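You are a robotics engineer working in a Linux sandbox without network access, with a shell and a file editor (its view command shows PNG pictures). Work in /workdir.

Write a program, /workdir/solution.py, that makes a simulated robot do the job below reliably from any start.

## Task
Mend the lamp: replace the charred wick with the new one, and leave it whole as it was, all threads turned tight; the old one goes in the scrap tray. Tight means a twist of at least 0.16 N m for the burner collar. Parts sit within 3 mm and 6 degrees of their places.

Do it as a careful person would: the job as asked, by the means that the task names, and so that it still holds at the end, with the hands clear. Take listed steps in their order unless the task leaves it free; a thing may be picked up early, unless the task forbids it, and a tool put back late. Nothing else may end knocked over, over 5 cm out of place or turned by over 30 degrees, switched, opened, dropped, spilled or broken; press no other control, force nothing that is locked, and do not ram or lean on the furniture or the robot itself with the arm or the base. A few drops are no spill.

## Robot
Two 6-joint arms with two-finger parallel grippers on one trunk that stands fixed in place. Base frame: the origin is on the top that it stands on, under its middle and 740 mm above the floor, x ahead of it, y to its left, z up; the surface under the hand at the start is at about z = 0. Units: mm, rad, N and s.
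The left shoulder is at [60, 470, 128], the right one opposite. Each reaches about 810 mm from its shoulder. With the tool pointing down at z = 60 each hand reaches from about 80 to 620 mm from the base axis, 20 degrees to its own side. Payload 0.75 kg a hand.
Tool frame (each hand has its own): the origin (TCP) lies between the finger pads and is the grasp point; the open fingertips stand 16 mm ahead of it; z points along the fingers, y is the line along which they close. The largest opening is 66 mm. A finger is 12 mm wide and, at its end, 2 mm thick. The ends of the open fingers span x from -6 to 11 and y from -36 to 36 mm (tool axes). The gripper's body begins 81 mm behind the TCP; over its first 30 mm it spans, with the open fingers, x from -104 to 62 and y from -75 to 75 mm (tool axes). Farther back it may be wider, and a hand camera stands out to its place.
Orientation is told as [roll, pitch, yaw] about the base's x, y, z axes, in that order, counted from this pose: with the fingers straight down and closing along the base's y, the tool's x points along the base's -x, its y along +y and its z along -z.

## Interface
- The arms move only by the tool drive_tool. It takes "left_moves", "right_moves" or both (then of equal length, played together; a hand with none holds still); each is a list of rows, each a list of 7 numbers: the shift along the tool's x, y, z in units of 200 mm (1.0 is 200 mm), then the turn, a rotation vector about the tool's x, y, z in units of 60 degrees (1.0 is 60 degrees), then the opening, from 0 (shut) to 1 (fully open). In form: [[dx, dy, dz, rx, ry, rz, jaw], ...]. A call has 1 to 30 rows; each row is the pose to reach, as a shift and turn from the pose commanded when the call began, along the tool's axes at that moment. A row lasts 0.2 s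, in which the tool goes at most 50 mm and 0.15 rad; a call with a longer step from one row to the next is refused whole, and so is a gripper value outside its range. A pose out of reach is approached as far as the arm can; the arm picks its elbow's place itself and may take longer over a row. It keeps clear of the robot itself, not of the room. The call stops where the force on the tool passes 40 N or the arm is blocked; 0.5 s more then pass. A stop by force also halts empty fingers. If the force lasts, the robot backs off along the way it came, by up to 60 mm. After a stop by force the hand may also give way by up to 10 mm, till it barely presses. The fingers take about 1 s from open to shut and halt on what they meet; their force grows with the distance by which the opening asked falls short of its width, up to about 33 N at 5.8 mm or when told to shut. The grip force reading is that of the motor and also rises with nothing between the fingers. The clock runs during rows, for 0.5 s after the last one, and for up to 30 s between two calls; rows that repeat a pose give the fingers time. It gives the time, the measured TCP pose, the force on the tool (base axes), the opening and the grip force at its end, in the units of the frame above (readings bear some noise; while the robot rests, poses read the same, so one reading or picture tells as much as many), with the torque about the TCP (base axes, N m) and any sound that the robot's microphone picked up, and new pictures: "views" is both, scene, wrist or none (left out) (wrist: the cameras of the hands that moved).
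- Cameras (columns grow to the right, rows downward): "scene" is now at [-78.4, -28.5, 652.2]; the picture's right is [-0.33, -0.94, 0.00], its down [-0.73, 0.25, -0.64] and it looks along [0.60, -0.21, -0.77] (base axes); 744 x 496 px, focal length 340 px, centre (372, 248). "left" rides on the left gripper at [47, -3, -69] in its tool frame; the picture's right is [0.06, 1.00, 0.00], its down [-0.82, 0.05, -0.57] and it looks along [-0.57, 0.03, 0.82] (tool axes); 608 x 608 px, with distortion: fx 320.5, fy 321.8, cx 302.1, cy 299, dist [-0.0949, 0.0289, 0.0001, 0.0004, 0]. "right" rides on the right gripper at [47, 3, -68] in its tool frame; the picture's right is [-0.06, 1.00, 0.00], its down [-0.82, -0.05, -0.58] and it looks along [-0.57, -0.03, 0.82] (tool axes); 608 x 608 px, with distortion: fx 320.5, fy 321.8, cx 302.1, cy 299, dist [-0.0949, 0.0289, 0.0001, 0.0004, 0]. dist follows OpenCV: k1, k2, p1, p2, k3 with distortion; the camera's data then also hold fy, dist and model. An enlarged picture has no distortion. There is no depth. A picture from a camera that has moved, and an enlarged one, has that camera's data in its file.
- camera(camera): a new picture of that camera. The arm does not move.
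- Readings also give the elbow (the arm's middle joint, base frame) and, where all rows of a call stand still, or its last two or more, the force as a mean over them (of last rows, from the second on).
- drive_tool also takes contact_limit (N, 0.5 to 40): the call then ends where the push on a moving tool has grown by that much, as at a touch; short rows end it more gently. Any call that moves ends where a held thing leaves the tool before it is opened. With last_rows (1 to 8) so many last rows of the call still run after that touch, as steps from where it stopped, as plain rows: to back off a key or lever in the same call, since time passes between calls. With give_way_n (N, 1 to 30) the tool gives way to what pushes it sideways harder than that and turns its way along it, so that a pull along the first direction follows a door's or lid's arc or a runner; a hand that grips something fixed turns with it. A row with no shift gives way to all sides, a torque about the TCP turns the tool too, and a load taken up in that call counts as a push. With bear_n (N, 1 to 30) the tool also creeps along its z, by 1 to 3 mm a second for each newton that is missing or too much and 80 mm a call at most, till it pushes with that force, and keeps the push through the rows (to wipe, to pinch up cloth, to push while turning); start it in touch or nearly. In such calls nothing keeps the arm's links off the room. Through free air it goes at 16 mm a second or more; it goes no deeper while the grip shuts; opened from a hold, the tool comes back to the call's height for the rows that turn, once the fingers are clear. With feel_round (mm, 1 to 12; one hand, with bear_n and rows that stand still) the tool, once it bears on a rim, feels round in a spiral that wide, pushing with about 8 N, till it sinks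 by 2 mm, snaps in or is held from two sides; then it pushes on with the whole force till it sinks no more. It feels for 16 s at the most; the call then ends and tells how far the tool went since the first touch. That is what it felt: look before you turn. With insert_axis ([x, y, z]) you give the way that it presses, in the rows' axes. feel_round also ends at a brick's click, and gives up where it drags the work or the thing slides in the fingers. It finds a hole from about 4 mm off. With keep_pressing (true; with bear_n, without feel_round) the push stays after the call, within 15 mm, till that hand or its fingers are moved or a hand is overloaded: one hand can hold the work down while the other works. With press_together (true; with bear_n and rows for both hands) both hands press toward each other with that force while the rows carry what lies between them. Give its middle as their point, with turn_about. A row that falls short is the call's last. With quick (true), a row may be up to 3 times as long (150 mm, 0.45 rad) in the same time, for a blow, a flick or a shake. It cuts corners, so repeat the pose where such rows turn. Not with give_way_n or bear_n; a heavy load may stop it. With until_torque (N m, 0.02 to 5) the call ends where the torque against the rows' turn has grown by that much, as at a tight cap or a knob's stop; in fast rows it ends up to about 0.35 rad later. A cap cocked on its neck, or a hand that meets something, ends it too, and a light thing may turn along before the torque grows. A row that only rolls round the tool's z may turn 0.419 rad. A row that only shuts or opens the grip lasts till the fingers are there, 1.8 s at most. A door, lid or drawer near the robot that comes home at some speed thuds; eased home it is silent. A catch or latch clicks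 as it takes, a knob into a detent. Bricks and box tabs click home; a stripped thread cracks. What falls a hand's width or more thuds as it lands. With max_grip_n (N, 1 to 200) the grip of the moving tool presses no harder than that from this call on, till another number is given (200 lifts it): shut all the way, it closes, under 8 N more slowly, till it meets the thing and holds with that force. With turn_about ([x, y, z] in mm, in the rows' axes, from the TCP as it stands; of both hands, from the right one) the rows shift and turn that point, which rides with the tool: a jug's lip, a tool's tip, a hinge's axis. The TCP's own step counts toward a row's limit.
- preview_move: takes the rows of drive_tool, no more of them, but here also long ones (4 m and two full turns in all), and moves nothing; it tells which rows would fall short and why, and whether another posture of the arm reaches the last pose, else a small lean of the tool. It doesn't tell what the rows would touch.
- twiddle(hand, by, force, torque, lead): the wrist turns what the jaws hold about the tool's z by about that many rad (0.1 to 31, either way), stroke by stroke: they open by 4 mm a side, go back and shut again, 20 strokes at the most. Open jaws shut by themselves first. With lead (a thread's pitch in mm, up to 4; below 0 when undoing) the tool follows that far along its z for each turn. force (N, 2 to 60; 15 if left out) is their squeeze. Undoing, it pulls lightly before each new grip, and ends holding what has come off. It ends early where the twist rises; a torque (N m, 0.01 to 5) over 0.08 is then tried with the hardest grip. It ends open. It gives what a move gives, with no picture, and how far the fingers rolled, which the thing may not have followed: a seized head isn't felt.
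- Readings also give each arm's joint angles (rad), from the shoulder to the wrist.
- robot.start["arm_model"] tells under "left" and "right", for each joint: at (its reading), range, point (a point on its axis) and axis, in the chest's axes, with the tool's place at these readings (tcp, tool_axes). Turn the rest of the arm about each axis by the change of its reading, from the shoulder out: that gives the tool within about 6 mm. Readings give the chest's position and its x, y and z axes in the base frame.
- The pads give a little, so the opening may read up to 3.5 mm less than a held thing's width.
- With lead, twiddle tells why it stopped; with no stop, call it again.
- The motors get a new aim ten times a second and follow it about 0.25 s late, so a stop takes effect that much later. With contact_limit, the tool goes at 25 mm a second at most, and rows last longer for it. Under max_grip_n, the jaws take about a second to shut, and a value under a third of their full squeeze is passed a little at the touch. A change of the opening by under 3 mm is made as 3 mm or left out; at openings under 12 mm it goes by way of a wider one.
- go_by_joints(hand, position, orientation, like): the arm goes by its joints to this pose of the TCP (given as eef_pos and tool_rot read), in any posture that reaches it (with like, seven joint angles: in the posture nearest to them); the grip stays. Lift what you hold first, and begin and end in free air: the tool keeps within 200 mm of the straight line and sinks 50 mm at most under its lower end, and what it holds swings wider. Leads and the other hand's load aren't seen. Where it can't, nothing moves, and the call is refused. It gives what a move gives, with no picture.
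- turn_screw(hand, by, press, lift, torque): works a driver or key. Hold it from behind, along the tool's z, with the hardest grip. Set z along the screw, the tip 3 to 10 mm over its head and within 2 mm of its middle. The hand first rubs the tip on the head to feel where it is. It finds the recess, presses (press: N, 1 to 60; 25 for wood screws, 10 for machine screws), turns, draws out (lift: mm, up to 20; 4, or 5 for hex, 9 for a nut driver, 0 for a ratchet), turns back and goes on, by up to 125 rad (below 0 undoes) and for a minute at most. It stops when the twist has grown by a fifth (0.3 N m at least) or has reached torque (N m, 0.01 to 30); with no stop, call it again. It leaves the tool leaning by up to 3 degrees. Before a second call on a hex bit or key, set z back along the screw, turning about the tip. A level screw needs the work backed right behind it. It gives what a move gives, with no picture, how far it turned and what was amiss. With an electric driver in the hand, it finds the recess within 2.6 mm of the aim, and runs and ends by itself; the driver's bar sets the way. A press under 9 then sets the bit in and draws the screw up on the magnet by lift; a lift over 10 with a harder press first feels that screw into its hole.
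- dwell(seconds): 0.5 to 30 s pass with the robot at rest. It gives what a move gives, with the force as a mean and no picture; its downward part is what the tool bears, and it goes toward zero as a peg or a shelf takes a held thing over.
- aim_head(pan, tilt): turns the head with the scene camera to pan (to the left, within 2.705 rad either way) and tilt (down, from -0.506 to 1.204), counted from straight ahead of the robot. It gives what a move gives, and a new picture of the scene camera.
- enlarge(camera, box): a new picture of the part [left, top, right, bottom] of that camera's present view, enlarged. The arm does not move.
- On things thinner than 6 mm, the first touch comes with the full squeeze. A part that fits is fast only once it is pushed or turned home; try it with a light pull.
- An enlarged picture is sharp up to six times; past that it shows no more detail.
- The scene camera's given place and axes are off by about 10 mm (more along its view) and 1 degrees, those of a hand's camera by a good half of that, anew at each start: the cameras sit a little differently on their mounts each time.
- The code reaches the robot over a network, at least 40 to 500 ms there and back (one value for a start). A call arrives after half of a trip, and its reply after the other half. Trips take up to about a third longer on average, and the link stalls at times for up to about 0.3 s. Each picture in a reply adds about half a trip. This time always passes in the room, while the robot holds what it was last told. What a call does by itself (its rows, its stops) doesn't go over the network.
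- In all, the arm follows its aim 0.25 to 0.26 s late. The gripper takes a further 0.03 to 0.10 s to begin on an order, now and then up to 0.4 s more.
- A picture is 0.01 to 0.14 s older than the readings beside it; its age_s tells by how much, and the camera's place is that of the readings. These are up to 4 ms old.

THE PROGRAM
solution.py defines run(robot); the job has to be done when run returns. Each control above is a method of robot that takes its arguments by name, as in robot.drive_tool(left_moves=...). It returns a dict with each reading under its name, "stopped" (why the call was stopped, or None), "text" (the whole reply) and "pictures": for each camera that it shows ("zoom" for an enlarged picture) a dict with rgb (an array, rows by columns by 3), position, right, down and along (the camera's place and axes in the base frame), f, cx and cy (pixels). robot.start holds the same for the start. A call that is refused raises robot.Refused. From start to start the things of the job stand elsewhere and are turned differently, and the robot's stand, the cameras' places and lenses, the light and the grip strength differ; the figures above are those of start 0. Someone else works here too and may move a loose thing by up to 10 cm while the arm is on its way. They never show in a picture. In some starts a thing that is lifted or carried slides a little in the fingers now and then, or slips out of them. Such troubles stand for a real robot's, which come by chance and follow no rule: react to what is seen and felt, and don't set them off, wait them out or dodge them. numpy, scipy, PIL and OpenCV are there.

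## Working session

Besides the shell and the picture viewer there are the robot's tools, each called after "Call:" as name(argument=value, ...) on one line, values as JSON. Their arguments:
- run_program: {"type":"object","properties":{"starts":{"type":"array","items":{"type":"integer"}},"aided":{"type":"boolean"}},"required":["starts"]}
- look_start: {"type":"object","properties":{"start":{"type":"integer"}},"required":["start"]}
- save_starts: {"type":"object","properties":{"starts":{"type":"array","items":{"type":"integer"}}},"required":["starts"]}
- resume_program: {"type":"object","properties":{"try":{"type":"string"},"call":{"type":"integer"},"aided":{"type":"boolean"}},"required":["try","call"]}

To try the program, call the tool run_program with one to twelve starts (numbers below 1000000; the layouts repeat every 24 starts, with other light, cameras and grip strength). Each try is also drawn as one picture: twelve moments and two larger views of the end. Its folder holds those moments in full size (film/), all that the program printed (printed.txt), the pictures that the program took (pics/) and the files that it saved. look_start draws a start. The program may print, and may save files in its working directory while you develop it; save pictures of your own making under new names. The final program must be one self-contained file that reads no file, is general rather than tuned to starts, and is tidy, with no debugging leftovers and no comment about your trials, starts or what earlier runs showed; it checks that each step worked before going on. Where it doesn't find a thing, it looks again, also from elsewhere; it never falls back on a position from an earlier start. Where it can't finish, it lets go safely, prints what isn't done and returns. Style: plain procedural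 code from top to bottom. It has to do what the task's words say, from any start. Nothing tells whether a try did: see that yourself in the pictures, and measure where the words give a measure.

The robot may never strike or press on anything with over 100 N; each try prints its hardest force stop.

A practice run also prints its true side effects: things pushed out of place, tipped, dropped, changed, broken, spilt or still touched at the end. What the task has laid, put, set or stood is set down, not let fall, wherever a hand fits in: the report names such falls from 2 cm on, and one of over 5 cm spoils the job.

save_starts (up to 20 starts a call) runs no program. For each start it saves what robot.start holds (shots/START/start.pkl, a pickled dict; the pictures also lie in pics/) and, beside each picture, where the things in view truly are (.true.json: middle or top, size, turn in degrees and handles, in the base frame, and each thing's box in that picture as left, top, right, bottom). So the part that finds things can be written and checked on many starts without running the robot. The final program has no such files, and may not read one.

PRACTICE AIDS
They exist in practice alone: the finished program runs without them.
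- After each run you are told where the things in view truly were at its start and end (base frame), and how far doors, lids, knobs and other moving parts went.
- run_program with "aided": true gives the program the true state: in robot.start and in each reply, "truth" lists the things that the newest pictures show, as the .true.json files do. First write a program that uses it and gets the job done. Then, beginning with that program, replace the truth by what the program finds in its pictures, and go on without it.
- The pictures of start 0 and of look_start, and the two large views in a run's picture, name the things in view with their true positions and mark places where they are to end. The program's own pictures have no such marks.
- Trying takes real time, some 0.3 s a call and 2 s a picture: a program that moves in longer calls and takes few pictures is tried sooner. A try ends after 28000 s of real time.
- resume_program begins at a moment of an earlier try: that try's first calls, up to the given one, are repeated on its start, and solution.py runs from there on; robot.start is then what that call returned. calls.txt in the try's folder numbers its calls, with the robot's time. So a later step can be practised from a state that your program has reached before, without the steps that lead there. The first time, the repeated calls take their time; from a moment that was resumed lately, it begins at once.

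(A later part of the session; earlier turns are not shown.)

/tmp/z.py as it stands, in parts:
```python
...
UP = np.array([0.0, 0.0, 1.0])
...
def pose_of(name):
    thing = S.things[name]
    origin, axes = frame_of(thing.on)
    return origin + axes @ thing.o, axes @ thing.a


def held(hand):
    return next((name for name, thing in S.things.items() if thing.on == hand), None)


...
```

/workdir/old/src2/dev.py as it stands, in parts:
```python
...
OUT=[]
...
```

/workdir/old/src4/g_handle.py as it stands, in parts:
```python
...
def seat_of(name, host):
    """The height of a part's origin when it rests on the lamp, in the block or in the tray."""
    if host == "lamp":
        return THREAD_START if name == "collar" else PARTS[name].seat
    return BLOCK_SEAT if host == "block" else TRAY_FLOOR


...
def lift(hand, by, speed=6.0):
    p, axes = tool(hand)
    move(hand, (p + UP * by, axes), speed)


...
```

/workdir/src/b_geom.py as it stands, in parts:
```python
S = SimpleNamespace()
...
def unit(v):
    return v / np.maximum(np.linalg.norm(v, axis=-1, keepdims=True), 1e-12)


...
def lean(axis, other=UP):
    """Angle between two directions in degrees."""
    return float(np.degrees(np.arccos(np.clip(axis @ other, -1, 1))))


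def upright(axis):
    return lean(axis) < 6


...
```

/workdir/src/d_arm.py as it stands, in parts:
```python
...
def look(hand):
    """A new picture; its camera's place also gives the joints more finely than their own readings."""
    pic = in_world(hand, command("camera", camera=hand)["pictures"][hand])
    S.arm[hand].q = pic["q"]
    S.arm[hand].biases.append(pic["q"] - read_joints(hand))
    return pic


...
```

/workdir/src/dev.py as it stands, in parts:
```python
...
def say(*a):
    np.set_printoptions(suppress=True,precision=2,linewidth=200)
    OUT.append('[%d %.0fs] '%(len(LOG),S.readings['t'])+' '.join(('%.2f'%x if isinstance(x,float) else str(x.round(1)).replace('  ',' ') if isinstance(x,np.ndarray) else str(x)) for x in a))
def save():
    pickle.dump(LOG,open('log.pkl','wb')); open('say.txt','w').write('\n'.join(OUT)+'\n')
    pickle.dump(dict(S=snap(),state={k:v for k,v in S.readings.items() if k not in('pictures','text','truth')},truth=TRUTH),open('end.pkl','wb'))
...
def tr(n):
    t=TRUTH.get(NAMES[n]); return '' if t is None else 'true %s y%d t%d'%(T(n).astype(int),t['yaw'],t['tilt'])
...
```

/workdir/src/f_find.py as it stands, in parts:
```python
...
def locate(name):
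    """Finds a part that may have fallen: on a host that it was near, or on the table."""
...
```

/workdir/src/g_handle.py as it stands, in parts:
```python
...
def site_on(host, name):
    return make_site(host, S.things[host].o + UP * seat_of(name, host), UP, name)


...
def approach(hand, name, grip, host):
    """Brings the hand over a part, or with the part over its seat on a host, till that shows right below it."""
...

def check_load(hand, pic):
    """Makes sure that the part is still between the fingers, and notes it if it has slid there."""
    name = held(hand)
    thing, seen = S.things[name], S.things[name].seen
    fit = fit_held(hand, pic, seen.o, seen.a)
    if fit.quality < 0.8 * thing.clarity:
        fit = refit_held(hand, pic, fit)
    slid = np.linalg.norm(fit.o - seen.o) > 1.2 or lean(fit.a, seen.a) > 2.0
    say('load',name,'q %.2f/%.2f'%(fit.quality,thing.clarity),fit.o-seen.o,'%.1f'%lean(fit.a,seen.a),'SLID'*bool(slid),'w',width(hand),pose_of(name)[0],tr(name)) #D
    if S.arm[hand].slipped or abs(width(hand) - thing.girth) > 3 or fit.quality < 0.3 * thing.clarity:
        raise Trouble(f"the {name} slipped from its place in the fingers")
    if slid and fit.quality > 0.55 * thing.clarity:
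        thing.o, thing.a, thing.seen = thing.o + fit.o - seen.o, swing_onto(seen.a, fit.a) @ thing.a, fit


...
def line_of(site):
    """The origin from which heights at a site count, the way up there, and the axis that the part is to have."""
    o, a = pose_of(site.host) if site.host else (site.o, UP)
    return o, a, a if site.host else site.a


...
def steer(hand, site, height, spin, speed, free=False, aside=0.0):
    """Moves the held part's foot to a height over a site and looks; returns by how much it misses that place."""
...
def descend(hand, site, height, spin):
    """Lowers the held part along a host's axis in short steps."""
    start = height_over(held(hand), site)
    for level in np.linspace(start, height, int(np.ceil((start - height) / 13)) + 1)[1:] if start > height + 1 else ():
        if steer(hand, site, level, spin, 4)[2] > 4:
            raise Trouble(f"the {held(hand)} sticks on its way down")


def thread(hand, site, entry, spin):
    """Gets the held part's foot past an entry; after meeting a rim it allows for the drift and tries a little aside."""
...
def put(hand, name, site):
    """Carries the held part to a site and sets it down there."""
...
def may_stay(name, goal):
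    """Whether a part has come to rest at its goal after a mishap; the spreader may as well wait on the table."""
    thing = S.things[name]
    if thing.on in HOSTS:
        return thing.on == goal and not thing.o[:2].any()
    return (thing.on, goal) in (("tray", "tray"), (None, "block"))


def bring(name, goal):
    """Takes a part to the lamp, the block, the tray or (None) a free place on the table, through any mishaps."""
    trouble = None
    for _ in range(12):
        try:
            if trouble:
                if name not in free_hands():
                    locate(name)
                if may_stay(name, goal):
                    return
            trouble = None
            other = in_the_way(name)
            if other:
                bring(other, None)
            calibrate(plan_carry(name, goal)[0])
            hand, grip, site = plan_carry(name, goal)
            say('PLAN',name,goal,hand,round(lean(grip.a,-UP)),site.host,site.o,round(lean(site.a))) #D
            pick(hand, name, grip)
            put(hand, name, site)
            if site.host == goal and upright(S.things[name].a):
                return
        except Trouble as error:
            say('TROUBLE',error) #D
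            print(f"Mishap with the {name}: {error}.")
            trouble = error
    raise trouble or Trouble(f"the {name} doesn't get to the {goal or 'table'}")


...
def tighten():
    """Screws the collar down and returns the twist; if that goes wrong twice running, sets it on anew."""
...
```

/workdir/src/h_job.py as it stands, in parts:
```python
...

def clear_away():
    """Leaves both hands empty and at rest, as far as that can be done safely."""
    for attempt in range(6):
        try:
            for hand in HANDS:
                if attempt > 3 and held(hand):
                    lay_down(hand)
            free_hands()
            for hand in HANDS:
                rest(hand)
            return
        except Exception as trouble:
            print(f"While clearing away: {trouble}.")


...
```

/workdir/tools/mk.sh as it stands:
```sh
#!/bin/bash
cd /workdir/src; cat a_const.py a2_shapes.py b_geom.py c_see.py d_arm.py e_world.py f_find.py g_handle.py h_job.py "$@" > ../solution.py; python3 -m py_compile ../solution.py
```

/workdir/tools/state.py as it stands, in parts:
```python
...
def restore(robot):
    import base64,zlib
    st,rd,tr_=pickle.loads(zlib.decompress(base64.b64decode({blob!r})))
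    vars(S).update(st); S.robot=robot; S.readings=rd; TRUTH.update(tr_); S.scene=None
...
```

```bash
cd /workdir && for s in 116 119; do echo == $s; sed -n '/PLAN gallery lamp/,$p' runs/035_start$s/say.txt | grep "load gallery\|TROUBLE\|RIM\|took\|steer" | awk '/TROUBLE/{print; exit} {print}' | sed -e 's/ F \[.*//' -e 's/steer gallery//' -e 's/load gallery//' | cut -c1-135; done
```

```text
== 116
[644 947s] took gallery w 57.80 [ 1.3 0. 19.6] tight [ 0.1 0. -0.1] 0.1 q 0.68 loose [ 0.2 0. -0.1] 0.2 q 0.68 0.68 true [197 113   0] 
[646 952s]  q 0.71/0.68 [-0.1 -0.  0.1] 0.5  w 57.80 [199.9 98.9 50.1] true [198 113  50] y-108 t0
[649 957s]  q 0.68/0.68 [ 0. -0. -0.1] 0.1  w 57.80 [398.5 64.8 179.2] true [396  79 179] y-89 t0
[651 960s]  q 0.65/0.68 [ 0. -0. -0.1] 0.2  w 57.80 [397.6 65.1 166.1] true [396  79 166] y-88 t0
[651 960s]  170.00 miss [ 0.3 1. -3.7] [398.4 63.9 185.6]
[653 962s]  q 0.66/0.68 [ 0. -0. -0.1] 0.2  w 57.80 [396.7 65.6 165.7] true [395  80 166] y-89 t0
[653 962s]  164.50 miss [-0.4 1.1 1. ] [397.5 64.5 185.2]
[655 965s]  q 0.65/0.68 [ 0. -0. -0.1] 0.2  w 57.80 [397.6 64.5 165.4] true [396  79 165] y-88 t0
[655 965s]  164.50 miss [0.3 0.4 0.8] [398.4 63.4 184.9]
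[657 968s]  q 0.67/0.68 [ 0. 0. -0.] 0.2  w 57.80 [397.7 64.2 154.8] true [396  78 155] y-89 t0
[657 968s]  157.00 miss [ 0.6 -0.3 -2.5] [398.5 63.1 174.3]
[659 970s]  q 0.69/0.68 [-0. 0. -0.] 0.2  w 57.80 [397.5 64.5 145.1] true [396  78 145] y-89 t0
[659 970s]  147.76 miss [ 0.4 -0.2 -3. ] [398.4 63.4 164.6]
[661 972s]  q 0.66/0.68 [-0. 0. 0.] 0.1  w 57.80 [397.3 64.3 138.1] true [396  79 138] y-89 t0
[661 972s]  141.00 miss [ 0.3 -0.1 -3.2] [398.2 63.2 157.5]
[663 975s]  q 0.66/0.68 [-0.  0.  0.1] 0.1  w 57.80 [397.1 65. 133. ] true [395  79 133] y-89 t0
[663 975s]  135.50 miss [ 0.  0.3 -3. ] [398.  63.8 152.5]
[665 977s]  q 0.61/0.68 [0.8 0. 0.2] 5.1 SLID w 57.80 [397.8 64.3 128.5] true [396  78 126] y-89 t4
[665 977s]  128.00 miss [0.1 0.3 0.1] [398.6 63.2 147.9]
[667 980s]  q 0.78/0.68 [ 2.2 -0. -1. ] 12.7 SLID w 57.80 [398.3 63.5 122.9] true [397  77 116] y-89 t12
[667 980s]  118.57 miss [-0.2 0.7 4.8] [398.3 63.3 142.7]
[667 980s] TROUBLE the gallery sticks on its way down
== 119
[587 878s] took gallery w 57.20 [ 0.4 0. 18.4] tight [ 0.1 0. -0.1] 0.3 q 0.62 loose [ 0.1 0. -0.2] 0.4 q 0.62 0.62 true [179  63   0] 
[589 882s]  q 0.66/0.62 [-0.3 0.  0.1] 1.1  w 57.20 [180.1 56.9 49.2] true [180  61  50] y-129 t0
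[592 888s]  q 0.56/0.62 [ 0. -0. -0.3] 0.6  w 57.20 [432.7 140.3 179.6] true [433 146 179] y-97 t0
[594 890s]  q 0.56/0.62 [ 0. -0. -0.2] 0.6  w 57.20 [431.5 138. 171.3] true [431 144 170] y-97 t1
[594 890s]  170.00 miss [-0.3 -0.8 1. ] [431.8 137.8 189.6]
[596 893s]  q 0.55/0.62 [ 0. -0. -0.3] 0.6  w 57.20 [432.5 137.8 165.3] true [432 144 164] y-97 t1
[596 893s]  164.50 miss [ 0.5 -0.8 0.3] [432.7 137.6 183.5]
[598 895s]  q 0.54/0.62 [ 0.1 -0. -0.3] 0.6  w 57.20 [432.4 138.6 164.3] true [432 144 163] y-97 t1
[598 895s]  164.50 miss [ 0.3 0.1 -0.3] [432.7 138.3 182.6]
[600 898s]  q 0.54/0.62 [ 0. -0. -0.1] 0.3  w 57.20 [432.1 137.9 155.5] true [432 144 155] y-97 t1
[600 898s]  157.00 miss [ 0.3 -0.9 -1.4] [432.4 137.7 173.7]
[602 900s]  q 0.58/0.62 [-0. -0. -0.] 0.2  w 57.20 [431.3 138.8 147.5] true [431 144 147] y-97 t1
[602 900s]  148.29 miss [-1.1 0.5 -1.5] [431.6 138.6 165.8]
[604 902s]  q 0.54/0.62 [ 0. -0. -0.2] 0.2  w 57.20 [431.6 138.5 140.7] true [431 144 140] y-97 t0
[604 902s]  141.00 miss [-1.  0.2 -0.8] [432.1 138.1 158.9]
[606 905s]  q 0.57/0.62 [-0.  0. -0.1] 0.3  w 57.20 [432.4 138.3 136.9] true [432 144 136] y-97 t0
[606 905s]  135.50 miss [ 0. -0.2 0.7] [432.7 138. 155.2]
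[608 908s]  q 0.51/0.62 [0.4 0. 0. ] 3.4 SLID w 57.20 [432. 138.7 129.3] true [432 144 127] y-96 t3
[608 908s]  128.00 miss [-0.7 0.6 0.5] [432.4 138.3 147.6]
[610 910s]  q 0.60/0.62 [-0.1 -0.  0.2] 0.5  w 57.20 [432.9 138.2 120.6] true [433 144 120] y-96 t1
[610 910s]  118.76 miss [ 0.5 -0.3 0.7] [432.8 138.5 139. ]
[612 913s]  q 0.53/0.62 [-0. -0. -0.1] 0.2  w 57.20 [432.4 138.7 110.7] true [432 144 110] y-97 t1
[612 913s]  109.00 miss [ 0. -0.  0.6] [432.2 138.9 129. ]
[614 915s]  q 0.52/0.62 [ 0. -0.  0.5] 0.7  w 57.20 [432.1 138.6 106.5] true [432 144 106] y-96 t1
[614 915s]  104 miss [-0.2 -0.1 1.5] [431.9 138.8 124.8]
[616 918s]  q 0.49/0.62 [ 0. -0.  0.6] 0.8  w 57.20 [432.2 138.9 103.3] true [432 144 102] y-96 t1
[616 918s]  101 miss [-0.1 0.  1.2] [432. 139.1 121.6]
[618 921s]  q 0.54/0.62 [-2.7 -0. -1.8] 9.7 SLID w 57.20 [432.7 138.1 101.6] true [432 144 100] y-96 t1
[618 921s]  99 miss [ 2.3 -2.1 3.4] [432.6 138.4 119.9]
[620 926s]  q 0.55/0.62 [ 3.9 0.3 12.7] 33.1 SLID w 57.20 [433.3 137.6 101.6] true [432 144  99] y-96 t1
[620 926s]  97 miss [-2.8 2.7 -8.7] [433.2 137.7 118.2]
[622 933s]  q 0.44/0.62 [ 3. -0.4 4.8] 4.8 SLID w 56.80 [435.5 135.9 91.8] true [431 144  99] y-93 t3
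[622 933s]  86.35 miss [ 2.7 -3.1 -1.6] [426.5 143.5 118.7]
[624 937s]  q 0.55/0.62 [-3.8 -0.  2.7] 15.0 SLID w 56.80 [433.8 137.7 86.8] true [432 144 100] y-93 t4
[624 937s]  82.77 miss [ 4.7 -4.2 1.7] [427.7 143. 120.3]
[625 940s] TROUBLE the gallery comes to rest -15 mm from its height
```

```bash
cd /workdir && grep -n "TROUBLE the new wick" -B7 -A5 runs/035_start116/say.txt | cut -c1-150; cat tools/state.py | head -30; grep -n "def refit_held" -A34 src/g_handle.py | grep -n "#D"; grep -n "def thread" -A24 src/g_handle.py
```

```text
295-[345 519s] host False False False
296-[345 519s] load new wick q 0.68/0.70 [ 0.6 -0.1 -0.1] 0.9  w 24.40 [ 380.9 -118.5  -0.2] true [ 380 -105    0] y-77 t0
297-[345 519s] steer new wick -2.00 miss [0.9 1.5 1.8] [ 380.7 -118.7  51. ] F [8.5 8.2 1.9] Tz -0.04 spin 2.2 lag -2 w 24.40 10.40
298-[349 525s] find right new wick 0.73 [-0.8 -0.5 -0.1] [ 380.4 -119.3  -0.1] 0.39 true [ 380 -105    0] y-77 t0
299-[349 525s] PUT new wick None true [ 380 -105    0] y-77 t0 true [396  79   0] y-89 t0
300-[349 525s] PLAN new wick lamp left 30 lamp [397.4 65.  85.7] 0
301-[353 538s] find left new wick None None None None true [331 -19   0] y-82 t0
302:[353 538s] TROUBLE the new wick is not where it was
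303-[362 550s] head sees new wick 0.58 [320.8 -33.2 -0.7] 0.57 138.94 true [331 -19   0] y-82 t0
304-[364 567s] PLAN new wick lamp left 0 lamp [397.4 65.  85.7] 0
305-[367 579s] find left new wick 0.70 [ 0. -0.5 -0.4] [332.8 -33.5 -1. ] 0.44 true [331 -19   0] y-82 t0
306-[369 582s] find left new wick 0.70 [-0.2 0.5 0.2] [332.6 -33.  -0.8] 0.44 true [331 -19   0] y-82 t0
307-[369 582s]   miss [ 0.4  0.2 -24.4]
"""state.py RUN K -> src/resume.py: restore(robot) gives the program's state after call K"""
from lib import *
import base64,zlib
L=load(sys.argv[1]); k=int(sys.argv[2]); st=L[k]['S']
for t in st['things'].values():
    if hasattr(t,'seen'): t.seen=types.SimpleNamespace(o=t.seen.o,a=t.seen.a,quality=t.seen.quality)
for a in st['arm'].values():
    if a.lesson is not None and len(a.lesson)!=3: a.lesson=None
blob=base64.b64encode(zlib.compress(pickle.dumps((st,L[k-1]['state'],L[k-1]['truth'])))).decode()
open('/workdir/src/resume.py','w').write(f'''
def restore(robot):
    import base64,zlib
    st,rd,tr_=pickle.loads(zlib.decompress(base64.b64decode({blob!r})))
    vars(S).update(st); S.robot=robot; S.readings=rd; TRUTH.update(tr_); S.scene=None
''')
print(L[k-1]['name'],L[k-1]['chain'],'| next',L[k]['name'],L[k]['chain'],{n:(t.on,t.o.round(1)) for n,t in st['things'].items() if t.on})
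25:191-    say('load',name,'q %.2f/%.2f'%(fit.quality,thing.clarity),fit.o-seen.o,'%.1f'%lean(fit.a,seen.a),'SLID'*bool(slid),'w',width(hand),pose_of(name)[0],tr(name)) #D
300:def thread(hand, site, entry, spin):
301-    """Gets the held part's foot past an entry; after meeting a rim it allows for the drift and tries a little aside."""
302-    name, drifts = held(hand), [np.zeros(3)]
303-    middle = S.things["new wick"].aside if name == "collar" else np.zeros(3)
304-    for ahead, sideways in ENTRY_TRIES:
305-        forth = unit(at(tool(hand)[1][:, 0], 0))
306-        aside = middle + ahead * forth + sideways * np.cross(UP, forth) - at(np.mean(drifts, 0), 0)
307-        for attempt in range(5):
308-            miss = steer(hand, site, entry + 4.5, spin, 5, True, aside)
309-            if np.linalg.norm(miss[:2]) < 0.6 + 0.1 * attempt and miss[2] < 3:
310-                break
311-        for depth in (0.5, 3.0, 4.5) if name == "collar" else (3.0, 5.0):
312-            miss = steer(hand, site, entry - depth, spin, 2.5, aside=aside)
313-            if depth - miss[2] > 1.8:
314-                return
315-            if miss[2] > 2 and miss[2] - depth < 1:
316-                break
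317-        say('RIM',name,entry,aside,miss) #D
318-        drifts.append(np.clip(miss, -1, 1))
319-        lift(hand, 4, speed=3)
320-    raise Trouble(f"the {name} doesn't go onto the {site.host}")
321-
322-
323-def set_down(hand, site, seat, spin):
324-    """Lowers the held part till it bears on something; on a host that has to be near the height of its seat."""
```

```bash
cd /workdir && cat > tools/e_last2.py <<'E'
from tools.ed import sub, between
sub('g_handle.py','''def check_load(hand, pic):
    """Makes sure that the part is still between the fingers, and notes it if it has slid there."""
''','''def check_load(hand, pic, guided=False):
    """Makes sure that the part is still between the fingers, and notes it if it has slid there.

    A part that the lamp guides can hardly swing, and the lamp's own edges lie close to it, so its fit is doubted less.
    """
''')
sub('g_handle.py','    if fit.quality < 0.8 * thing.clarity:\n','    if fit.quality < (0.55 if guided else 0.8) * thing.clarity:\n')
sub('g_handle.py','''    check_load(hand, pic)
    o, up, _ = line_of(site)''','''    check_load(hand, pic, site.host == "lamp" and height < seat_of(name, "lamp") + 8)
    o, up, _ = line_of(site)''')
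sub('g_handle.py','''    """Gets the held part's foot past an entry; after meeting a rim it allows for the drift and tries a little aside."""
''','''    """Gets the held part's foot past an entry; after meeting a rim it allows for the drift and tries a little aside.

    The gallery is short and wide: where it drags on a rim it tips between the pads, away from the side that is caught.
    """
''')
sub('g_handle.py','''            if depth - miss[2] > 1.8:
                return
            if miss[2] > 2 and miss[2] - depth < 1:
                break
        say('RIM',name,entry,aside,miss) #D
        drifts.append(np.clip(miss, -1, 1))
        lift(hand, 4, speed=3)
''','''            tip = pose_of(name)[1] - line_of(site)[2]
            tipped = name == "gallery" and np.linalg.norm(tip) > 0.05
            if depth - miss[2] > 1.8 and not tipped:
                return
            if tipped or (miss[2] > 2 and miss[2] - depth < 1):
                break
        say('RIM',name,entry,aside,miss,100*tip) #D
        drifts.append(unit(tip) if tipped else np.clip(miss, -1, 1))
        lift(hand, 4, speed=3)
''')
sub('g_handle.py','''    """Takes a part to the lamp, the block, the tray or (None) a free place on the table, through any mishaps."""
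    trouble = None
    for _ in range(12):
''','''    """Takes a part to the lamp, the block, the tray or (None) a free place on the table, through any mishaps.

    Returns how many tries it took after the first.
    """
    trouble = None
    for attempt in range(12):
''')
sub('g_handle.py','''                if may_stay(name, goal):
                    return
''','''                if may_stay(name, goal):
                    return attempt
''')
sub('g_handle.py','''            if site.host == goal and upright(S.things[name].a):
                return
''','''            if site.host == goal and upright(S.things[name].a):
                return attempt
''')
sub('h_job.py','''            bring(name, goal)
            if (name, goal) == ("collar", "lamp"):
                print(f"The collar is turned down with {tighten():.2f} N m.")
''','''            retries = bring(name, goal)
            if (name, goal) == ("collar", "lamp"):
                print(f"The collar is turned down with {tighten():.2f} N m.")
            if (name, goal) == ("gallery", "lamp") and retries:
                check_spreader()
''')
sub('h_job.py','''def clear_away():''','''def check_spreader():
    """A gallery that was lifted off again may have taken the spreader along; if so, that is put back."""
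    locate("spreader")
    if not may_stay("spreader", "lamp"):
        bring("spreader", "lamp")


def clear_away():''')
E
PYTHONPATH=$PYTHONPATH:. python tools/e_last2.py && cat src/x4.py | head -20; grep -n "PLAN gallery lamp" runs/035_start11[69]/say.txt; cd tools && python state.py 035_start116 647; cd ..; cat > src/x8.py <<'E'


def run(robot):
    restore(robot)
    try:
        if held('left'): put('left','gallery',site_on('lamp','gallery'))
        else: bring('gallery','lamp')
        check_spreader()
        say('spreader',S.things['spreader'].on,S.things['spreader'].o)
    except Exception:
        import traceback; say(traceback.format_exc()); print(traceback.format_exc()[-300:])
    save()
E
tools/mk.sh dev.py resume.py x8.py; sed -n 645,649p runs/035_start116/calls.txt
```

```text
def job(robot):
    restore(robot); hand,name='left','collar'; site=site_on('lamp',name); th=S.things[name]; rng=np.random.default_rng(0)
    set_jaws(hand,0,33); check_load(hand,look(hand))
    off=np.array([0.33,0.5,0])
    def go(h,shift,speed,free=False,tilt=0):
        o,up,a=line_of(site); x=unit(at(tool(hand)[1][:,0],0)); a=turn(np.radians(tilt)*np.cross(UP,x))@a
        pv=14*up-14*a
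        move(hand,hold_pose(hand,th,o+up*h+off+shift*x+pv,0,a),speed,free); return see(h,shift)
    def see(h,shift):
        pic=look(hand); fit=fit_thing(pic,'lamp',S.things['lamp'].o); S.things['lamp'].o,S.things['lamp'].a=fit.o,fit.a; check_load(hand,pic)
        o,up,a=line_of(site); x=unit(at(tool(hand)[1][:,0],0)); c,ca=pose_of(name); d=c+14*ca-14*up-(o+up*h+off+shift*x)
        return np.array([d@x,d@np.cross(UP,x),d[2]])
    for k in range(30):
        mode='ABC'[k%3]; tilt=5 if mode=='C' else 0; sh=1.0 if mode=='C' else 0
        for attempt in range(4):
            m=go(130,sh,5,True,tilt)
            if np.linalg.norm(m[:2])<0.6+0.15*attempt and abs(m[2])<2: break
        out=[m]; res='fail'; before=999
        for h in (126,124,122.5):
            m=go(h,sh,2.5,tilt=tilt); out.append(m+[0,0,h-126])
runs/035_start116/say.txt:567:[633 932s] PLAN gallery lamp left 0 lamp [397.6 65.  99.1] 0
runs/035_start116/say.txt:624:[688 1016s] PLAN gallery lamp left 0 lamp [397.4 65.  99.3] 0
runs/035_start119/say.txt:519:[578 864s] PLAN gallery lamp left 0 lamp [431.9 139.1 99.7] 0
drive_tool send<follow<travel<approach<put<bring | next camera look<find<approach<put<bring {'old wick': ('tray', array([ 193.8, -118.1,    2.9])), 'collar': ('lamp', array([ 0.,  0., 85.])), 'spreader': ('lamp', array([  0.,   0., 123.])), 'gallery': ('left', array([ 1.4,  0. , 19.5])), 'new wick': ('lamp', array([ 0.,  0., 85.]))}
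645 951.8 s drive_tool
646 951.9 s camera
647 957.1 s drive_tool
648 957.1 s camera
649 957.4 s camera
```

Call:
resume_program(try="035_start116", call=647, aided=true)

```text
start 116: the program ran to its end; ended at 1007 s after 39 calls; force stops 0; side effects: none; picture: runs/036_start116/film.png
truly, at the start (base frame, mm): oil lamp base middle [396.0, 78.0, 71.0], turned -89.0 degrees; new wick middle [446.0, -122.0, 28.0], turned -54.0 degrees; flame spreader middle [396.0, 78.0, 142.0], turned -89.0 degrees; chimney gallery middle [396.0, 78.0, 111.0], turned -89.0 degrees; glass chimney middle [396.0, 78.0, 178.0], turned -89.0 degrees; burner collar middle [396.0, 78.0, 108.0], turned -89.0 degrees; charred wick middle [396.0, 78.0, 113.0], turned -89.0 degrees; scrap tray top [193.0, -102.0, 4.0], turned 41.0 degrees; spreader block middle [350.0, 220.0, 12.0], turned -90.0 degrees; scrap tray middle [193.0, -102.0, 15.0], turned 41.0 degrees; lamp leaflet middle [600.0, 41.0, 133.0], turned -91.0 degrees
truly, at the end (base frame, mm): oil lamp base middle [396.0, 79.0, 71.0], turned -89.0 degrees; new wick middle [395.0, 79.0, 113.0], turned -42.0 degrees; flame spreader middle [395.0, 78.0, 142.0], turned -88.0 degrees; chimney gallery middle [395.0, 79.0, 111.0], turned -88.0 degrees; glass chimney middle [479.0, 413.0, 75.0], turned -49.0 degrees; burner collar middle [396.0, 79.0, 108.0], turned -140.0 degrees; charred wick middle [192.0, -104.0, 32.0], turned -115.0 degrees; scrap tray top [193.0, -102.0, 4.0], turned 41.0 degrees; spreader block middle [350.0, 219.0, 12.0], turned -90.0 degrees; lamp leaflet middle [600.0, 41.0, 133.0], turned -91.0 degrees; scrap tray middle [193.0, -102.0, 15.0], turned 41.0 degrees
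```

```bash
cd /workdir && grep "load gallery\|TROUBLE\|RIM\|steer\|spreader\|PUT\|lodged" runs/036_start116/say.txt | sed -e 's/ F \[.*//' -e 's/steer gallery//' -e 's/load gallery//' | cut -c1-135; wc -l solution.py; tail -5 solution.py | cut -c1-120
```

```text
[3 959s]  q 0.67/0.68 [ 0.  0. -0.1] 0.1  w 57.80 [397.9 66.3 179.3] true [396  81 179] y-88 t0
[5 962s]  q 0.65/0.68 [ 0. -0. -0.1] 0.1  w 57.80 [398.  64.7 167. ] true [396  79 167] y-88 t0
[5 962s]  170.00 miss [ 0.9 0.2 -3. ] [398.9 63.6 186.4]
[7 964s]  q 0.67/0.68 [ 0. -0. -0.1] 0.2  w 57.80 [396.  64.9 164.2] true [394  79 164] y-89 t0
[7 964s]  164.50 miss [-0.9 0.5 -0.1] [396.9 63.8 183.7]
[9 966s]  q 0.66/0.68 [-0. -0. -0.1] 0.2  w 57.80 [396.4 64.7 164.5] true [395  79 165] y-89 t0
[9 966s]  164.50 miss [-0.7 0.2 0.1] [397.2 63.6 184. ]
[11 969s]  q 0.65/0.68 [-0. -0. -0.1] 0.2  w 57.80 [396.9 64.2 164.5] true [395  78 164] y-89 t0
[11 969s]  164.50 miss [-0.1 -0.3 0.1] [397.7 63.1 183.9]
[13 972s]  q 0.67/0.68 [ 0. 0. -0.] 0.1  w 57.80 [397.1 63.9 154.1] true [395  78 154] y-89 t0
[13 972s]  157.00 miss [ 0. -0.7 -3.3] [397.9 62.8 173.6]
[15 974s]  q 0.65/0.68 [-0. 0. 0.] 0.1  w 57.80 [397.1 63.7 137. ] true [395  78 137] y-89 t0
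[15 974s]  141.00 miss [ 0.1 -0.8 -4.2] [397.9 62.7 156.5]
[17 977s]  q 0.65/0.68 [0. 0. 0.1] 0.2  w 57.80 [396.6 64.8 135.1] true [395  79 135] y-89 t0
[17 977s]  135.50 miss [-0.5 0. -1. ] [397.5 63.7 154.6]
[19 979s]  q 0.64/0.68 [-0.  0.  0.1] 0.2  w 57.80 [396.9 64.6 126.5] true [395  79 126] y-89 t0
[19 979s]  128.00 miss [-0.3 -0.1 -1.9] [397.7 63.5 146. ]
[21 982s]  q 0.69/0.68 [-0.1 0.  0.2] 0.2  w 57.80 [397.  64.8 117.5] true [395  79 118] y-89 t0
[21 982s]  117.54 miss [-0.1 0. -0.3] [397.9 63.7 137. ]
[23 985s]  q 0.61/0.68 [-0.  0.  0.1] 0.1  w 57.80 [397.1 64.7 109.1] true [395  79 109] y-88 t0
[23 985s]  109.00 miss [ 0. -0. -0.3] [397.9 63.7 128.6]
[25 987s]  q 0.59/0.68 [0. 0. 0.4] 0.4  w 57.80 [397.5 64.2 107.1] true [396  78 107] y-89 t0
[25 987s]  104 miss [ 0.4 -0.5 2.8] [398.2 63.2 126.5]
[27 990s]  q 0.59/0.68 [-0.  0.  0.5] 0.4  w 57.80 [397.  64.5 102. ] true [395  79 102] y-89 t0
[27 990s]  101 miss [ 0.1 -0.2 0.9] [397.8 63.5 121.5]
[29 992s]  q 0.63/0.68 [0. 0. 0.5] 0.5  w 57.80 [397.  64.8 100. ] true [395  79 100] y-89 t0
[29 992s]  99 miss [-0.1 0.1 0.8] [397.8 63.8 119.5]
[31 995s]  q 0.62/0.68 [0.1 0. 0.3] 0.8  w 57.80 [397.5 64.5 98.9] true [395  79  99] y-89 t0
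[31 995s]  97 miss [ 0.2 -0.2 1.5] [398.3 63.4 118.4]
[33 997s]  q 0.58/0.68 [0.1 0. 0.5] 1.0  w 57.80 [397.5 64.3 98.9] true [396  79  99] y-89 t0
[33 997s]  95 miss [ 0.3 -0.4 3.5] [398.3 63.3 118.4]
[37 1003s] PUT gallery lamp true [395  79  99] y-88 t0 true [396  79   0] y-89 t0
[39 1007s] on host spreader 0.72 [ 0.1 -0.2 123.1] lean 0.67 true [395  78 123] y-88 t0
[39 1007s] on host spreader 0.69 [ -1.4  0.7 123.4] lean 3.89 true [395  78 123] y-88 t0
[39 1007s] spreader lamp [ 0.  0. 123.]
1964 solution.py
        check_spreader()
        say('spreader',S.things['spreader'].on,S.things['spreader'].o)
    except Exception:
        import traceback; say(traceback.format_exc()); print(traceback.format_exc()[-300:])
    save()
```

```bash
cd /workdir && cat > src/x8.py <<'E'


def run(robot):
    restore(robot)
    try:
        hand,name='left','gallery'; th=S.things[name]; site=site_on('lamp',name)
        spin=approach(hand,name,th,'lamp')[0]; check_load(hand,look(hand))
        descend(hand,site,170,spin); thread(hand,site,160,spin); descend(hand,site,141,spin)
        for bx,by in ((.8,0),(-.8,0),(1.2,0),(-1.2,0),(0,1),(0,-1),(1.0,.5),(1.5,0),(.6,0),(1.0,-.5)):
            b=np.array([bx,by,0]); th.o=th.o+b; n=len(OUT)
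            try:
                thread(hand,site,131,spin); descend(hand,site,109,spin); res='in'
            except Trouble as e: res=str(e)
            print(bx,by,res,'retries',sum('RIM' in l for l in OUT[n:]),tr(name),'lean in hand %.1f'%lean(th.a,-UP))
            th.o=th.o-b
            for h in (120,130,139): steer(hand,site,h,spin,4)
    except Exception:
        import traceback; say(traceback.format_exc()); print(traceback.format_exc()[-300:])
    save()
E
tools/mk.sh dev.py resume.py x8.py
```

```text
(no output)
```

Call:
resume_program(try="035_start116", call=647, aided=true)

```text
start 116: the program ran to its end; ended at 1478 s after 354 calls; force stops 0; side effects: lamp gallery is still touched; picture: runs/037_start116/film.png
truly, at the start (base frame, mm): oil lamp base middle [396.0, 78.0, 71.0], turned -89.0 degrees; new wick middle [446.0, -122.0, 28.0], turned -54.0 degrees; flame spreader middle [396.0, 78.0, 142.0], turned -89.0 degrees; chimney gallery middle [396.0, 78.0, 111.0], turned -89.0 degrees; glass chimney middle [396.0, 78.0, 178.0], turned -89.0 degrees; burner collar middle [396.0, 78.0, 108.0], turned -89.0 degrees; charred wick middle [396.0, 78.0, 113.0], turned -89.0 degrees; scrap tray top [193.0, -102.0, 4.0], turned 41.0 degrees; spreader block middle [350.0, 220.0, 12.0], turned -90.0 degrees; scrap tray middle [193.0, -102.0, 15.0], turned 41.0 degrees; lamp leaflet middle [600.0, 41.0, 133.0], turned -91.0 degrees
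truly, at the end (base frame, mm): oil lamp base middle [395.0, 79.0, 71.0], turned -89.0 degrees; new wick middle [395.0, 79.0, 113.0], turned -45.0 degrees; flame spreader middle [396.0, 78.0, 142.0], turned -89.0 degrees; chimney gallery middle [395.0, 80.0, 151.0], turned -101.0 degrees; glass chimney middle [479.0, 413.0, 75.0], turned -49.0 degrees; burner collar middle [395.0, 79.0, 108.0], turned -140.0 degrees; charred wick middle [192.0, -104.0, 32.0], turned -115.0 degrees; scrap tray top [193.0, -102.0, 4.0], turned 41.0 degrees; spreader block middle [350.0, 219.0, 12.0], turned -90.0 degrees; lamp leaflet middle [600.0, 41.0, 133.0], turned -91.0 degrees; scrap tray middle [193.0, -102.0, 15.0], turned 41.0 degrees
0.8 0 in retries 2 true [395  79 108] y-89 t0 lean in hand 3.3
-0.8 0 in retries 0 true [395  79 110] y-89 t0 lean in hand 3.3
1.2 0 the gallery doesn't go onto the lamp retries 12 true [398  75 135] y-89 t4 lean in hand 33.1
-1.2 0 in retries 0 true [395  79 109] y-90 t1 lean in hand 38.2
0 1 in retries 0 true [396  79 110] y-89 t1 lean in hand 38.2
0 -1 in retries 0 true [395  79 109] y-90 t1 lean in hand 38.2
1.0 0.5 the gallery sticks on its way down retries 2 true [397  77 116] y-90 t11 lean in hand 51.3
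1.5 0 the gallery sticks on its way down retries 4 true [396  78 114] y-90 t5 lean in hand 62.1
0.6 0 in retries 2 true [396  79 110] y-93 t1 lean in hand 58.7
1.0 -0.5 in retries 0 true [396  78 109] y-101 t1 lean in hand 61.7
```

```bash
cd /workdir && grep "RIM" runs/037_start116/say.txt | cut -c1-120 | head -22; echo; awk '/RIM/{n++} n>=2 && n<5' runs/037_start116/say.txt | grep "load gallery\|RIM\|steer" | sed -e 's/ F \[.*//' -e 's/steer gallery//' -e 's/load gallery//' | cut -c1-120 | tail -22
```

```text
[29 990s] RIM gallery 131 [0. 0. 0.] [-0.1 0.3 2.2] [ 3.2 -4.1 -0.1]
[34 998s] RIM gallery 131 [-0.3 0.4 0. ] [ 0.1 -0.6 2. ] [ 0. -0. 0.]
[71 1045s] RIM gallery 131 [0. 0. 0.] [ 0.8 -0.8 2.4] [-0.4 0.6 -0. ]
[78 1055s] RIM gallery 131 [-0.4 0.4 0. ] [0.4 0.1 3.2] [ 2.8 -3.7 -0.1]
[85 1064s] RIM gallery 131 [-0.4 0.2 0. ] [ 1. -0.9 1.6] [ 3.8 -5. -0.2]
[90 1072s] RIM gallery 131 [-0.5 0.4 0. ] [ 0.5 -0.8 2.6] [-0.6 0.5 -0. ]
[97 1081s] RIM gallery 131 [-0.9 1.  0. ] [ 0.9 -0.1 2.1] [-0.4 0. -0. ]
[104 1090s] RIM gallery 131 [-0.1 -0.2 0. ] [-0.1 0.7 1.2] [ 3.7 -4.6 -0.2]
[113 1102s] RIM gallery 131 [-1.  0.1 0. ] [ 0.6 -1.2 2.4] [-0.6 0.4 -0. ]
[122 1114s] RIM gallery 131 [-0.1 0.9 0. ] [-0.4 -0.2 2.3] [-0.3 0.4 -0. ]
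[127 1122s] RIM gallery 131 [-1.3 1.6 0. ] [ 1.6 -0.  4. ] [-0.8 0.2 -0. ]
[134 1131s] RIM gallery 131 [ 0.4 -0.6 0. ] [ 0.4 -0.1 4.1] [ 13.5 -16.2 -2.3]
[141 1142s] RIM gallery 131 [-2.1 2.4 0. ] [ 0.2 -0.9 2. ] [-0.3 0.3 0. ]
[152 1156s] RIM gallery 131 [ 1.1 -1.4 0. ] [ 0.7 -1.  5.9] [ 3.9 -4.8 -0.2]
[219 1276s] RIM gallery 131 [0. 0. 0.] [ 1. -0.3 2.2] [-0.2 0.6 0. ]
[230 1295s] RIM gallery 131 [-0.5 0.2 0. ] [-0.2 -0.5 2.1] [0. 0.5 0. ]
[251 1330s] RIM gallery 131 [0. 0. 0.] [ 0.5 -1.1 2.4] [-0.3 0.3 -0. ]
[260 1343s] RIM gallery 131 [-0.3 0.5 0. ] [ 0.4 -1.2 3.6] [-0.3 0.4 -0. ]
[267 1353s] RIM gallery 131 [-0.3 0.7 0. ] [ 0.6 -2.  4. ] [-0.4 0.8 -0. ]
[280 1370s] RIM gallery 131 [-0.4 0.8 0. ] [ 0.1 -1.4 3.3] [-0.4 0.6 -0. ]
[304 1409s] RIM gallery 131 [0. 0. 0.] [-0.5 -0.6 2.2] [-0.2 0.3 0. ]
[319 1430s] RIM gallery 131 [0.2 0.3 0. ] [-1.1 -1.7 4.5] [-0.7 0.4 -0. ]

[65 1038s]  q 0.63/0.68 [-0.1 -0. -0. ] 0.1  w 57.80 [396.6 65.4 140.4] true [395  79 140] y-89 t0
[65 1038s]  139 miss [-0.4 0.6 1. ] [397.1 64.7 159.9]
[67 1040s]  q 0.65/0.68 [-0. -0. 0.] 0.2  w 57.80 [396.4 65.7 136.4] true [395  79 137] y-88 t0
[67 1040s]  135.50 miss [-0.7 1.1 0.6] [397.7 64.1 156. ]
[69 1043s]  q 0.63/0.68 [-0.1 -0. -0. ] 0.1  w 57.80 [397.2 64.3 136.1] true [396  78 136] y-89 t0
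[69 1043s]  135.50 miss [ 0.1 -0.1 0.2] [398.5 62.8 155.7]
[71 1045s]  q 0.63/0.68 [ 0.1 -0.  0.1] 1.3  w 57.80 [397.8 63.8 130.7] true [397  77 131] y-89 t0
[71 1045s]  128.00 miss [ 0.8 -0.8 2.4] [398.9 62.3 150.3]
[71 1045s] RIM gallery 131 [0. 0. 0.] [ 0.8 -0.8 2.4] [-0.4 0.6 -0. ]
[74 1050s]  q 0.62/0.68 [ 0.1 -0.  0. ] 1.3  w 57.80 [396.9 65.5 133.9] true [396  78 133] y-88 t1
[74 1050s]  135.50 miss [ 0.1 0.4 -2. ] [398.1 63.9 153.4]
[76 1052s]  q 0.62/0.68 [ 0.3 -0. -0.1] 2.4 SLID w 57.80 [397.6 64.7 129.6] true [397  78 128] y-89 t2
[76 1052s]  128.00 miss [ 0.6 -0.2 1.3] [398.8 63.1 149.2]
[78 1055s]  q 0.62/0.68 [ 0.6 0. -0.1] 3.1 SLID w 57.80 [397.6 64.7 129.4] true [396  78 128] y-89 t2
[78 1055s]  126.00 miss [0.4 0.1 3.2] [398.5 63.6 149. ]
[78 1055s] RIM gallery 131 [-0.4 0.4 0. ] [0.4 0.1 3.2] [ 2.8 -3.7 -0.1]
[81 1059s]  q 0.63/0.68 [-0. -0. 0.] 0.0  w 57.80 [395.5 65.6 135.1] true [394  79 135] y-89 t0
[81 1059s]  135.50 miss [-1.1 1. -0.7] [396.3 64.6 154.7]
[83 1062s]  q 0.61/0.68 [-0. 0. 0.] 0.1  w 57.80 [397.2 64.1 135.8] true [396  78 135] y-88 t1
[83 1062s]  135.50 miss [ 0.5 -0.4 -0.2] [397.8 63.3 155.5]
[85 1064s]  q 0.63/0.68 [ 0.5 0. -0.2] 3.9 SLID w 57.80 [397.8 63.6 129.9] true [397  76 128] y-89 t3
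[85 1064s]  128.00 miss [ 1. -0.9 1.6] [398.3 62.7 149.5]
```

```bash
cd /workdir; ls; ls old src tools; wc -l src/[a-h]*.py old/solution_run034.py; cat tools/final.sh; cat tools/e_last2.py
```

```text
__pycache__
old
pics
runs
shots
solution.py
src
start0
tools
view
old:
exp
solution_run032.py
solution_run034.py
src1
src2
src3
src4
src5
src6
src7
src8
src9

src:
a2_shapes.py
a_const.py
b_geom.py
c_see.py
d_arm.py
dev.py
e_world.py
ex.py
f_find.py
g_handle.py
h_job.py
resume.py
x1.py
x2.py
x3.py
x4.py
x5.py
x6.py
x7.py
x8.py

tools:
b1.py
b2.py
ba.py
ba2.py
d1.py
e_last.py
e_last2.py
ed.py
final.sh
fr.py
fr2.py
fr3.py
fr4.py
fr5.py
lay.py
lib.py
m1.py
mk.sh
mont.py
p1.py
q.py
rect.py
rep.sh
s1.py
s2.py
servo.py
state.py
stops.py
t1.py
t10.py
t11.py
t12.py
t13.py
t14.py
t2.py
t3.py
t4.py
t5.py
t6.py
t7.py
t8.py
t9.py
v.py
    57 src/a2_shapes.py
    56 src/a_const.py
   142 src/b_geom.py
   225 src/c_see.py
   219 src/d_arm.py
    37 src/dev.py
   167 src/e_world.py
     8 src/ex.py
   385 src/f_find.py
   597 src/g_handle.py
    62 src/h_job.py
  1868 old/solution_run034.py
  3823 total
#!/bin/bash
cd /workdir/src; cat a_const.py a2_shapes.py b_geom.py c_see.py d_arm.py e_world.py f_find.py g_handle.py h_job.py | grep -v '#D$' > ../solution.py; python3 -m py_compile ../solution.py
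cd /workdir; awk 'length>120{print FILENAME": "FNR": "length": "$0}' solution.py
python3 - <<'P'
import ast,re,builtins,symtable
s=open('/workdir/solution.py').read(); t=ast.parse(s)
top=set()
for n in t.body:
    if isinstance(n,(ast.FunctionDef,ast.ClassDef)): top.add(n.name)
    elif isinstance(n,ast.Assign): top|={x.id for g in n.targets for x in ast.walk(g) if isinstance(x,ast.Name)}
    elif isinstance(n,(ast.Import,ast.ImportFrom)): top|={a.asname or a.name for a in n.names}
loads=[x.id for x in ast.walk(t) if isinstance(x,ast.Name) and isinstance(x.ctx,ast.Load)]
print('unused',[n for n in top if n not in loads and n!='run'])
def walk(tb):
    for y in tb.get_symbols():
        if y.is_global() and y.is_referenced() and y.get_name() not in top and not hasattr(builtins,y.get_name()): print('undefined',tb.get_name(),y.get_name())
    for c in tb.get_children(): walk(c)
walk(symtable.symtable(s,'s','exec'))
for f in ast.walk(t):
    if isinstance(f,ast.FunctionDef):
        ld={x.id for x in ast.walk(f) if isinstance(x,ast.Name) and isinstance(x.ctx,ast.Load)}
        st={x.id for x in ast.walk(f) if isinstance(x,ast.Name) and isinstance(x.ctx,ast.Store)}|{a.arg for a in f.args.args}
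        if st-ld-{'_'}: print('unused local',f.name,st-ld-{'_'})
        if st&top: print('shadows',f.name,st&top)
print(len(s.splitlines()),'lines', 'blank3' if '\n\n\n\n' in s else '')
P
from tools.ed import sub, between
sub('g_handle.py','''def check_load(hand, pic):
    """Makes sure that the part is still between the fingers, and notes it if it has slid there."""
''','''def check_load(hand, pic, guided=False):
    """Makes sure that the part is still between the fingers, and notes it if it has slid there.

    A part that the lamp guides can hardly swing, and the lamp's own edges lie close to it, so its fit is doubted less.
    """
''')
sub('g_handle.py','    if fit.quality < 0.8 * thing.clarity:\n','    if fit.quality < (0.55 if guided else 0.8) * thing.clarity:\n')
sub('g_handle.py','''    check_load(hand, pic)
    o, up, _ = line_of(site)''','''    check_load(hand, pic, site.host == "lamp" and height < seat_of(name, "lamp") + 8)
    o, up, _ = line_of(site)''')
sub('g_handle.py','''    """Gets the held part's foot past an entry; after meeting a rim it allows for the drift and tries a little aside."""
''','''    """Gets the held part's foot past an entry; after meeting a rim it allows for the drift and tries a little aside.

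    The gallery is short and wide: where it drags on a rim it tips between the pads, away from the side that is caught.
    """
''')
sub('g_handle.py','''            if depth - miss[2] > 1.8:
                return
            if miss[2] > 2 and miss[2] - depth < 1:
                break
        say('RIM',name,entry,aside,miss) #D
        drifts.append(np.clip(miss, -1, 1))
        lift(hand, 4, speed=3)
''','''            tip = pose_of(name)[1] - line_of(site)[2]
            tipped = name == "gallery" and np.linalg.norm(tip) > 0.05
            if depth - miss[2] > 1.8 and not tipped:
                return
            if tipped or (miss[2] > 2 and miss[2] - depth < 1):
                break
        say('RIM',name,entry,aside,miss,100*tip) #D
        drifts.append(unit(tip) if tipped else np.clip(miss, -1, 1))
        lift(hand, 4, speed=3)
''')
sub('g_handle.py','''    """Takes a part to the lamp, the block, the tray or (None) a free place on the table, through any mishaps."""
    trouble = None
    for _ in range(12):
''','''    """Takes a part to the lamp, the block, the tray or (None) a free place on the table, through any mishaps.

    Returns how many tries it took after the first.
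    """
    trouble = None
    for attempt in range(12):
''')
sub('g_handle.py','''                if may_stay(name, goal):
                    return
''','''                if may_stay(name, goal):
                    return attempt
''')
sub('g_handle.py','''            if site.host == goal and upright(S.things[name].a):
                return
''','''            if site.host == goal and upright(S.things[name].a):
                return attempt
''')
sub('h_job.py','''            bring(name, goal)
            if (name, goal) == ("collar", "lamp"):
                print(f"The collar is turned down with {tighten():.2f} N m.")
''','''            retries = bring(name, goal)
            if (name, goal) == ("collar", "lamp"):
                print(f"The collar is turned down with {tighten():.2f} N m.")
            if (name, goal) == ("gallery", "lamp") and retries:
                check_spreader()
''')
sub('h_job.py','''def clear_away():''','''def check_spreader():
    """A gallery that was lifted off again may have taken the spreader along; if so, that is put back."""
    locate("spreader")
    if not may_stay("spreader", "lamp"):
        bring("spreader", "lamp")


def clear_away():''')
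```

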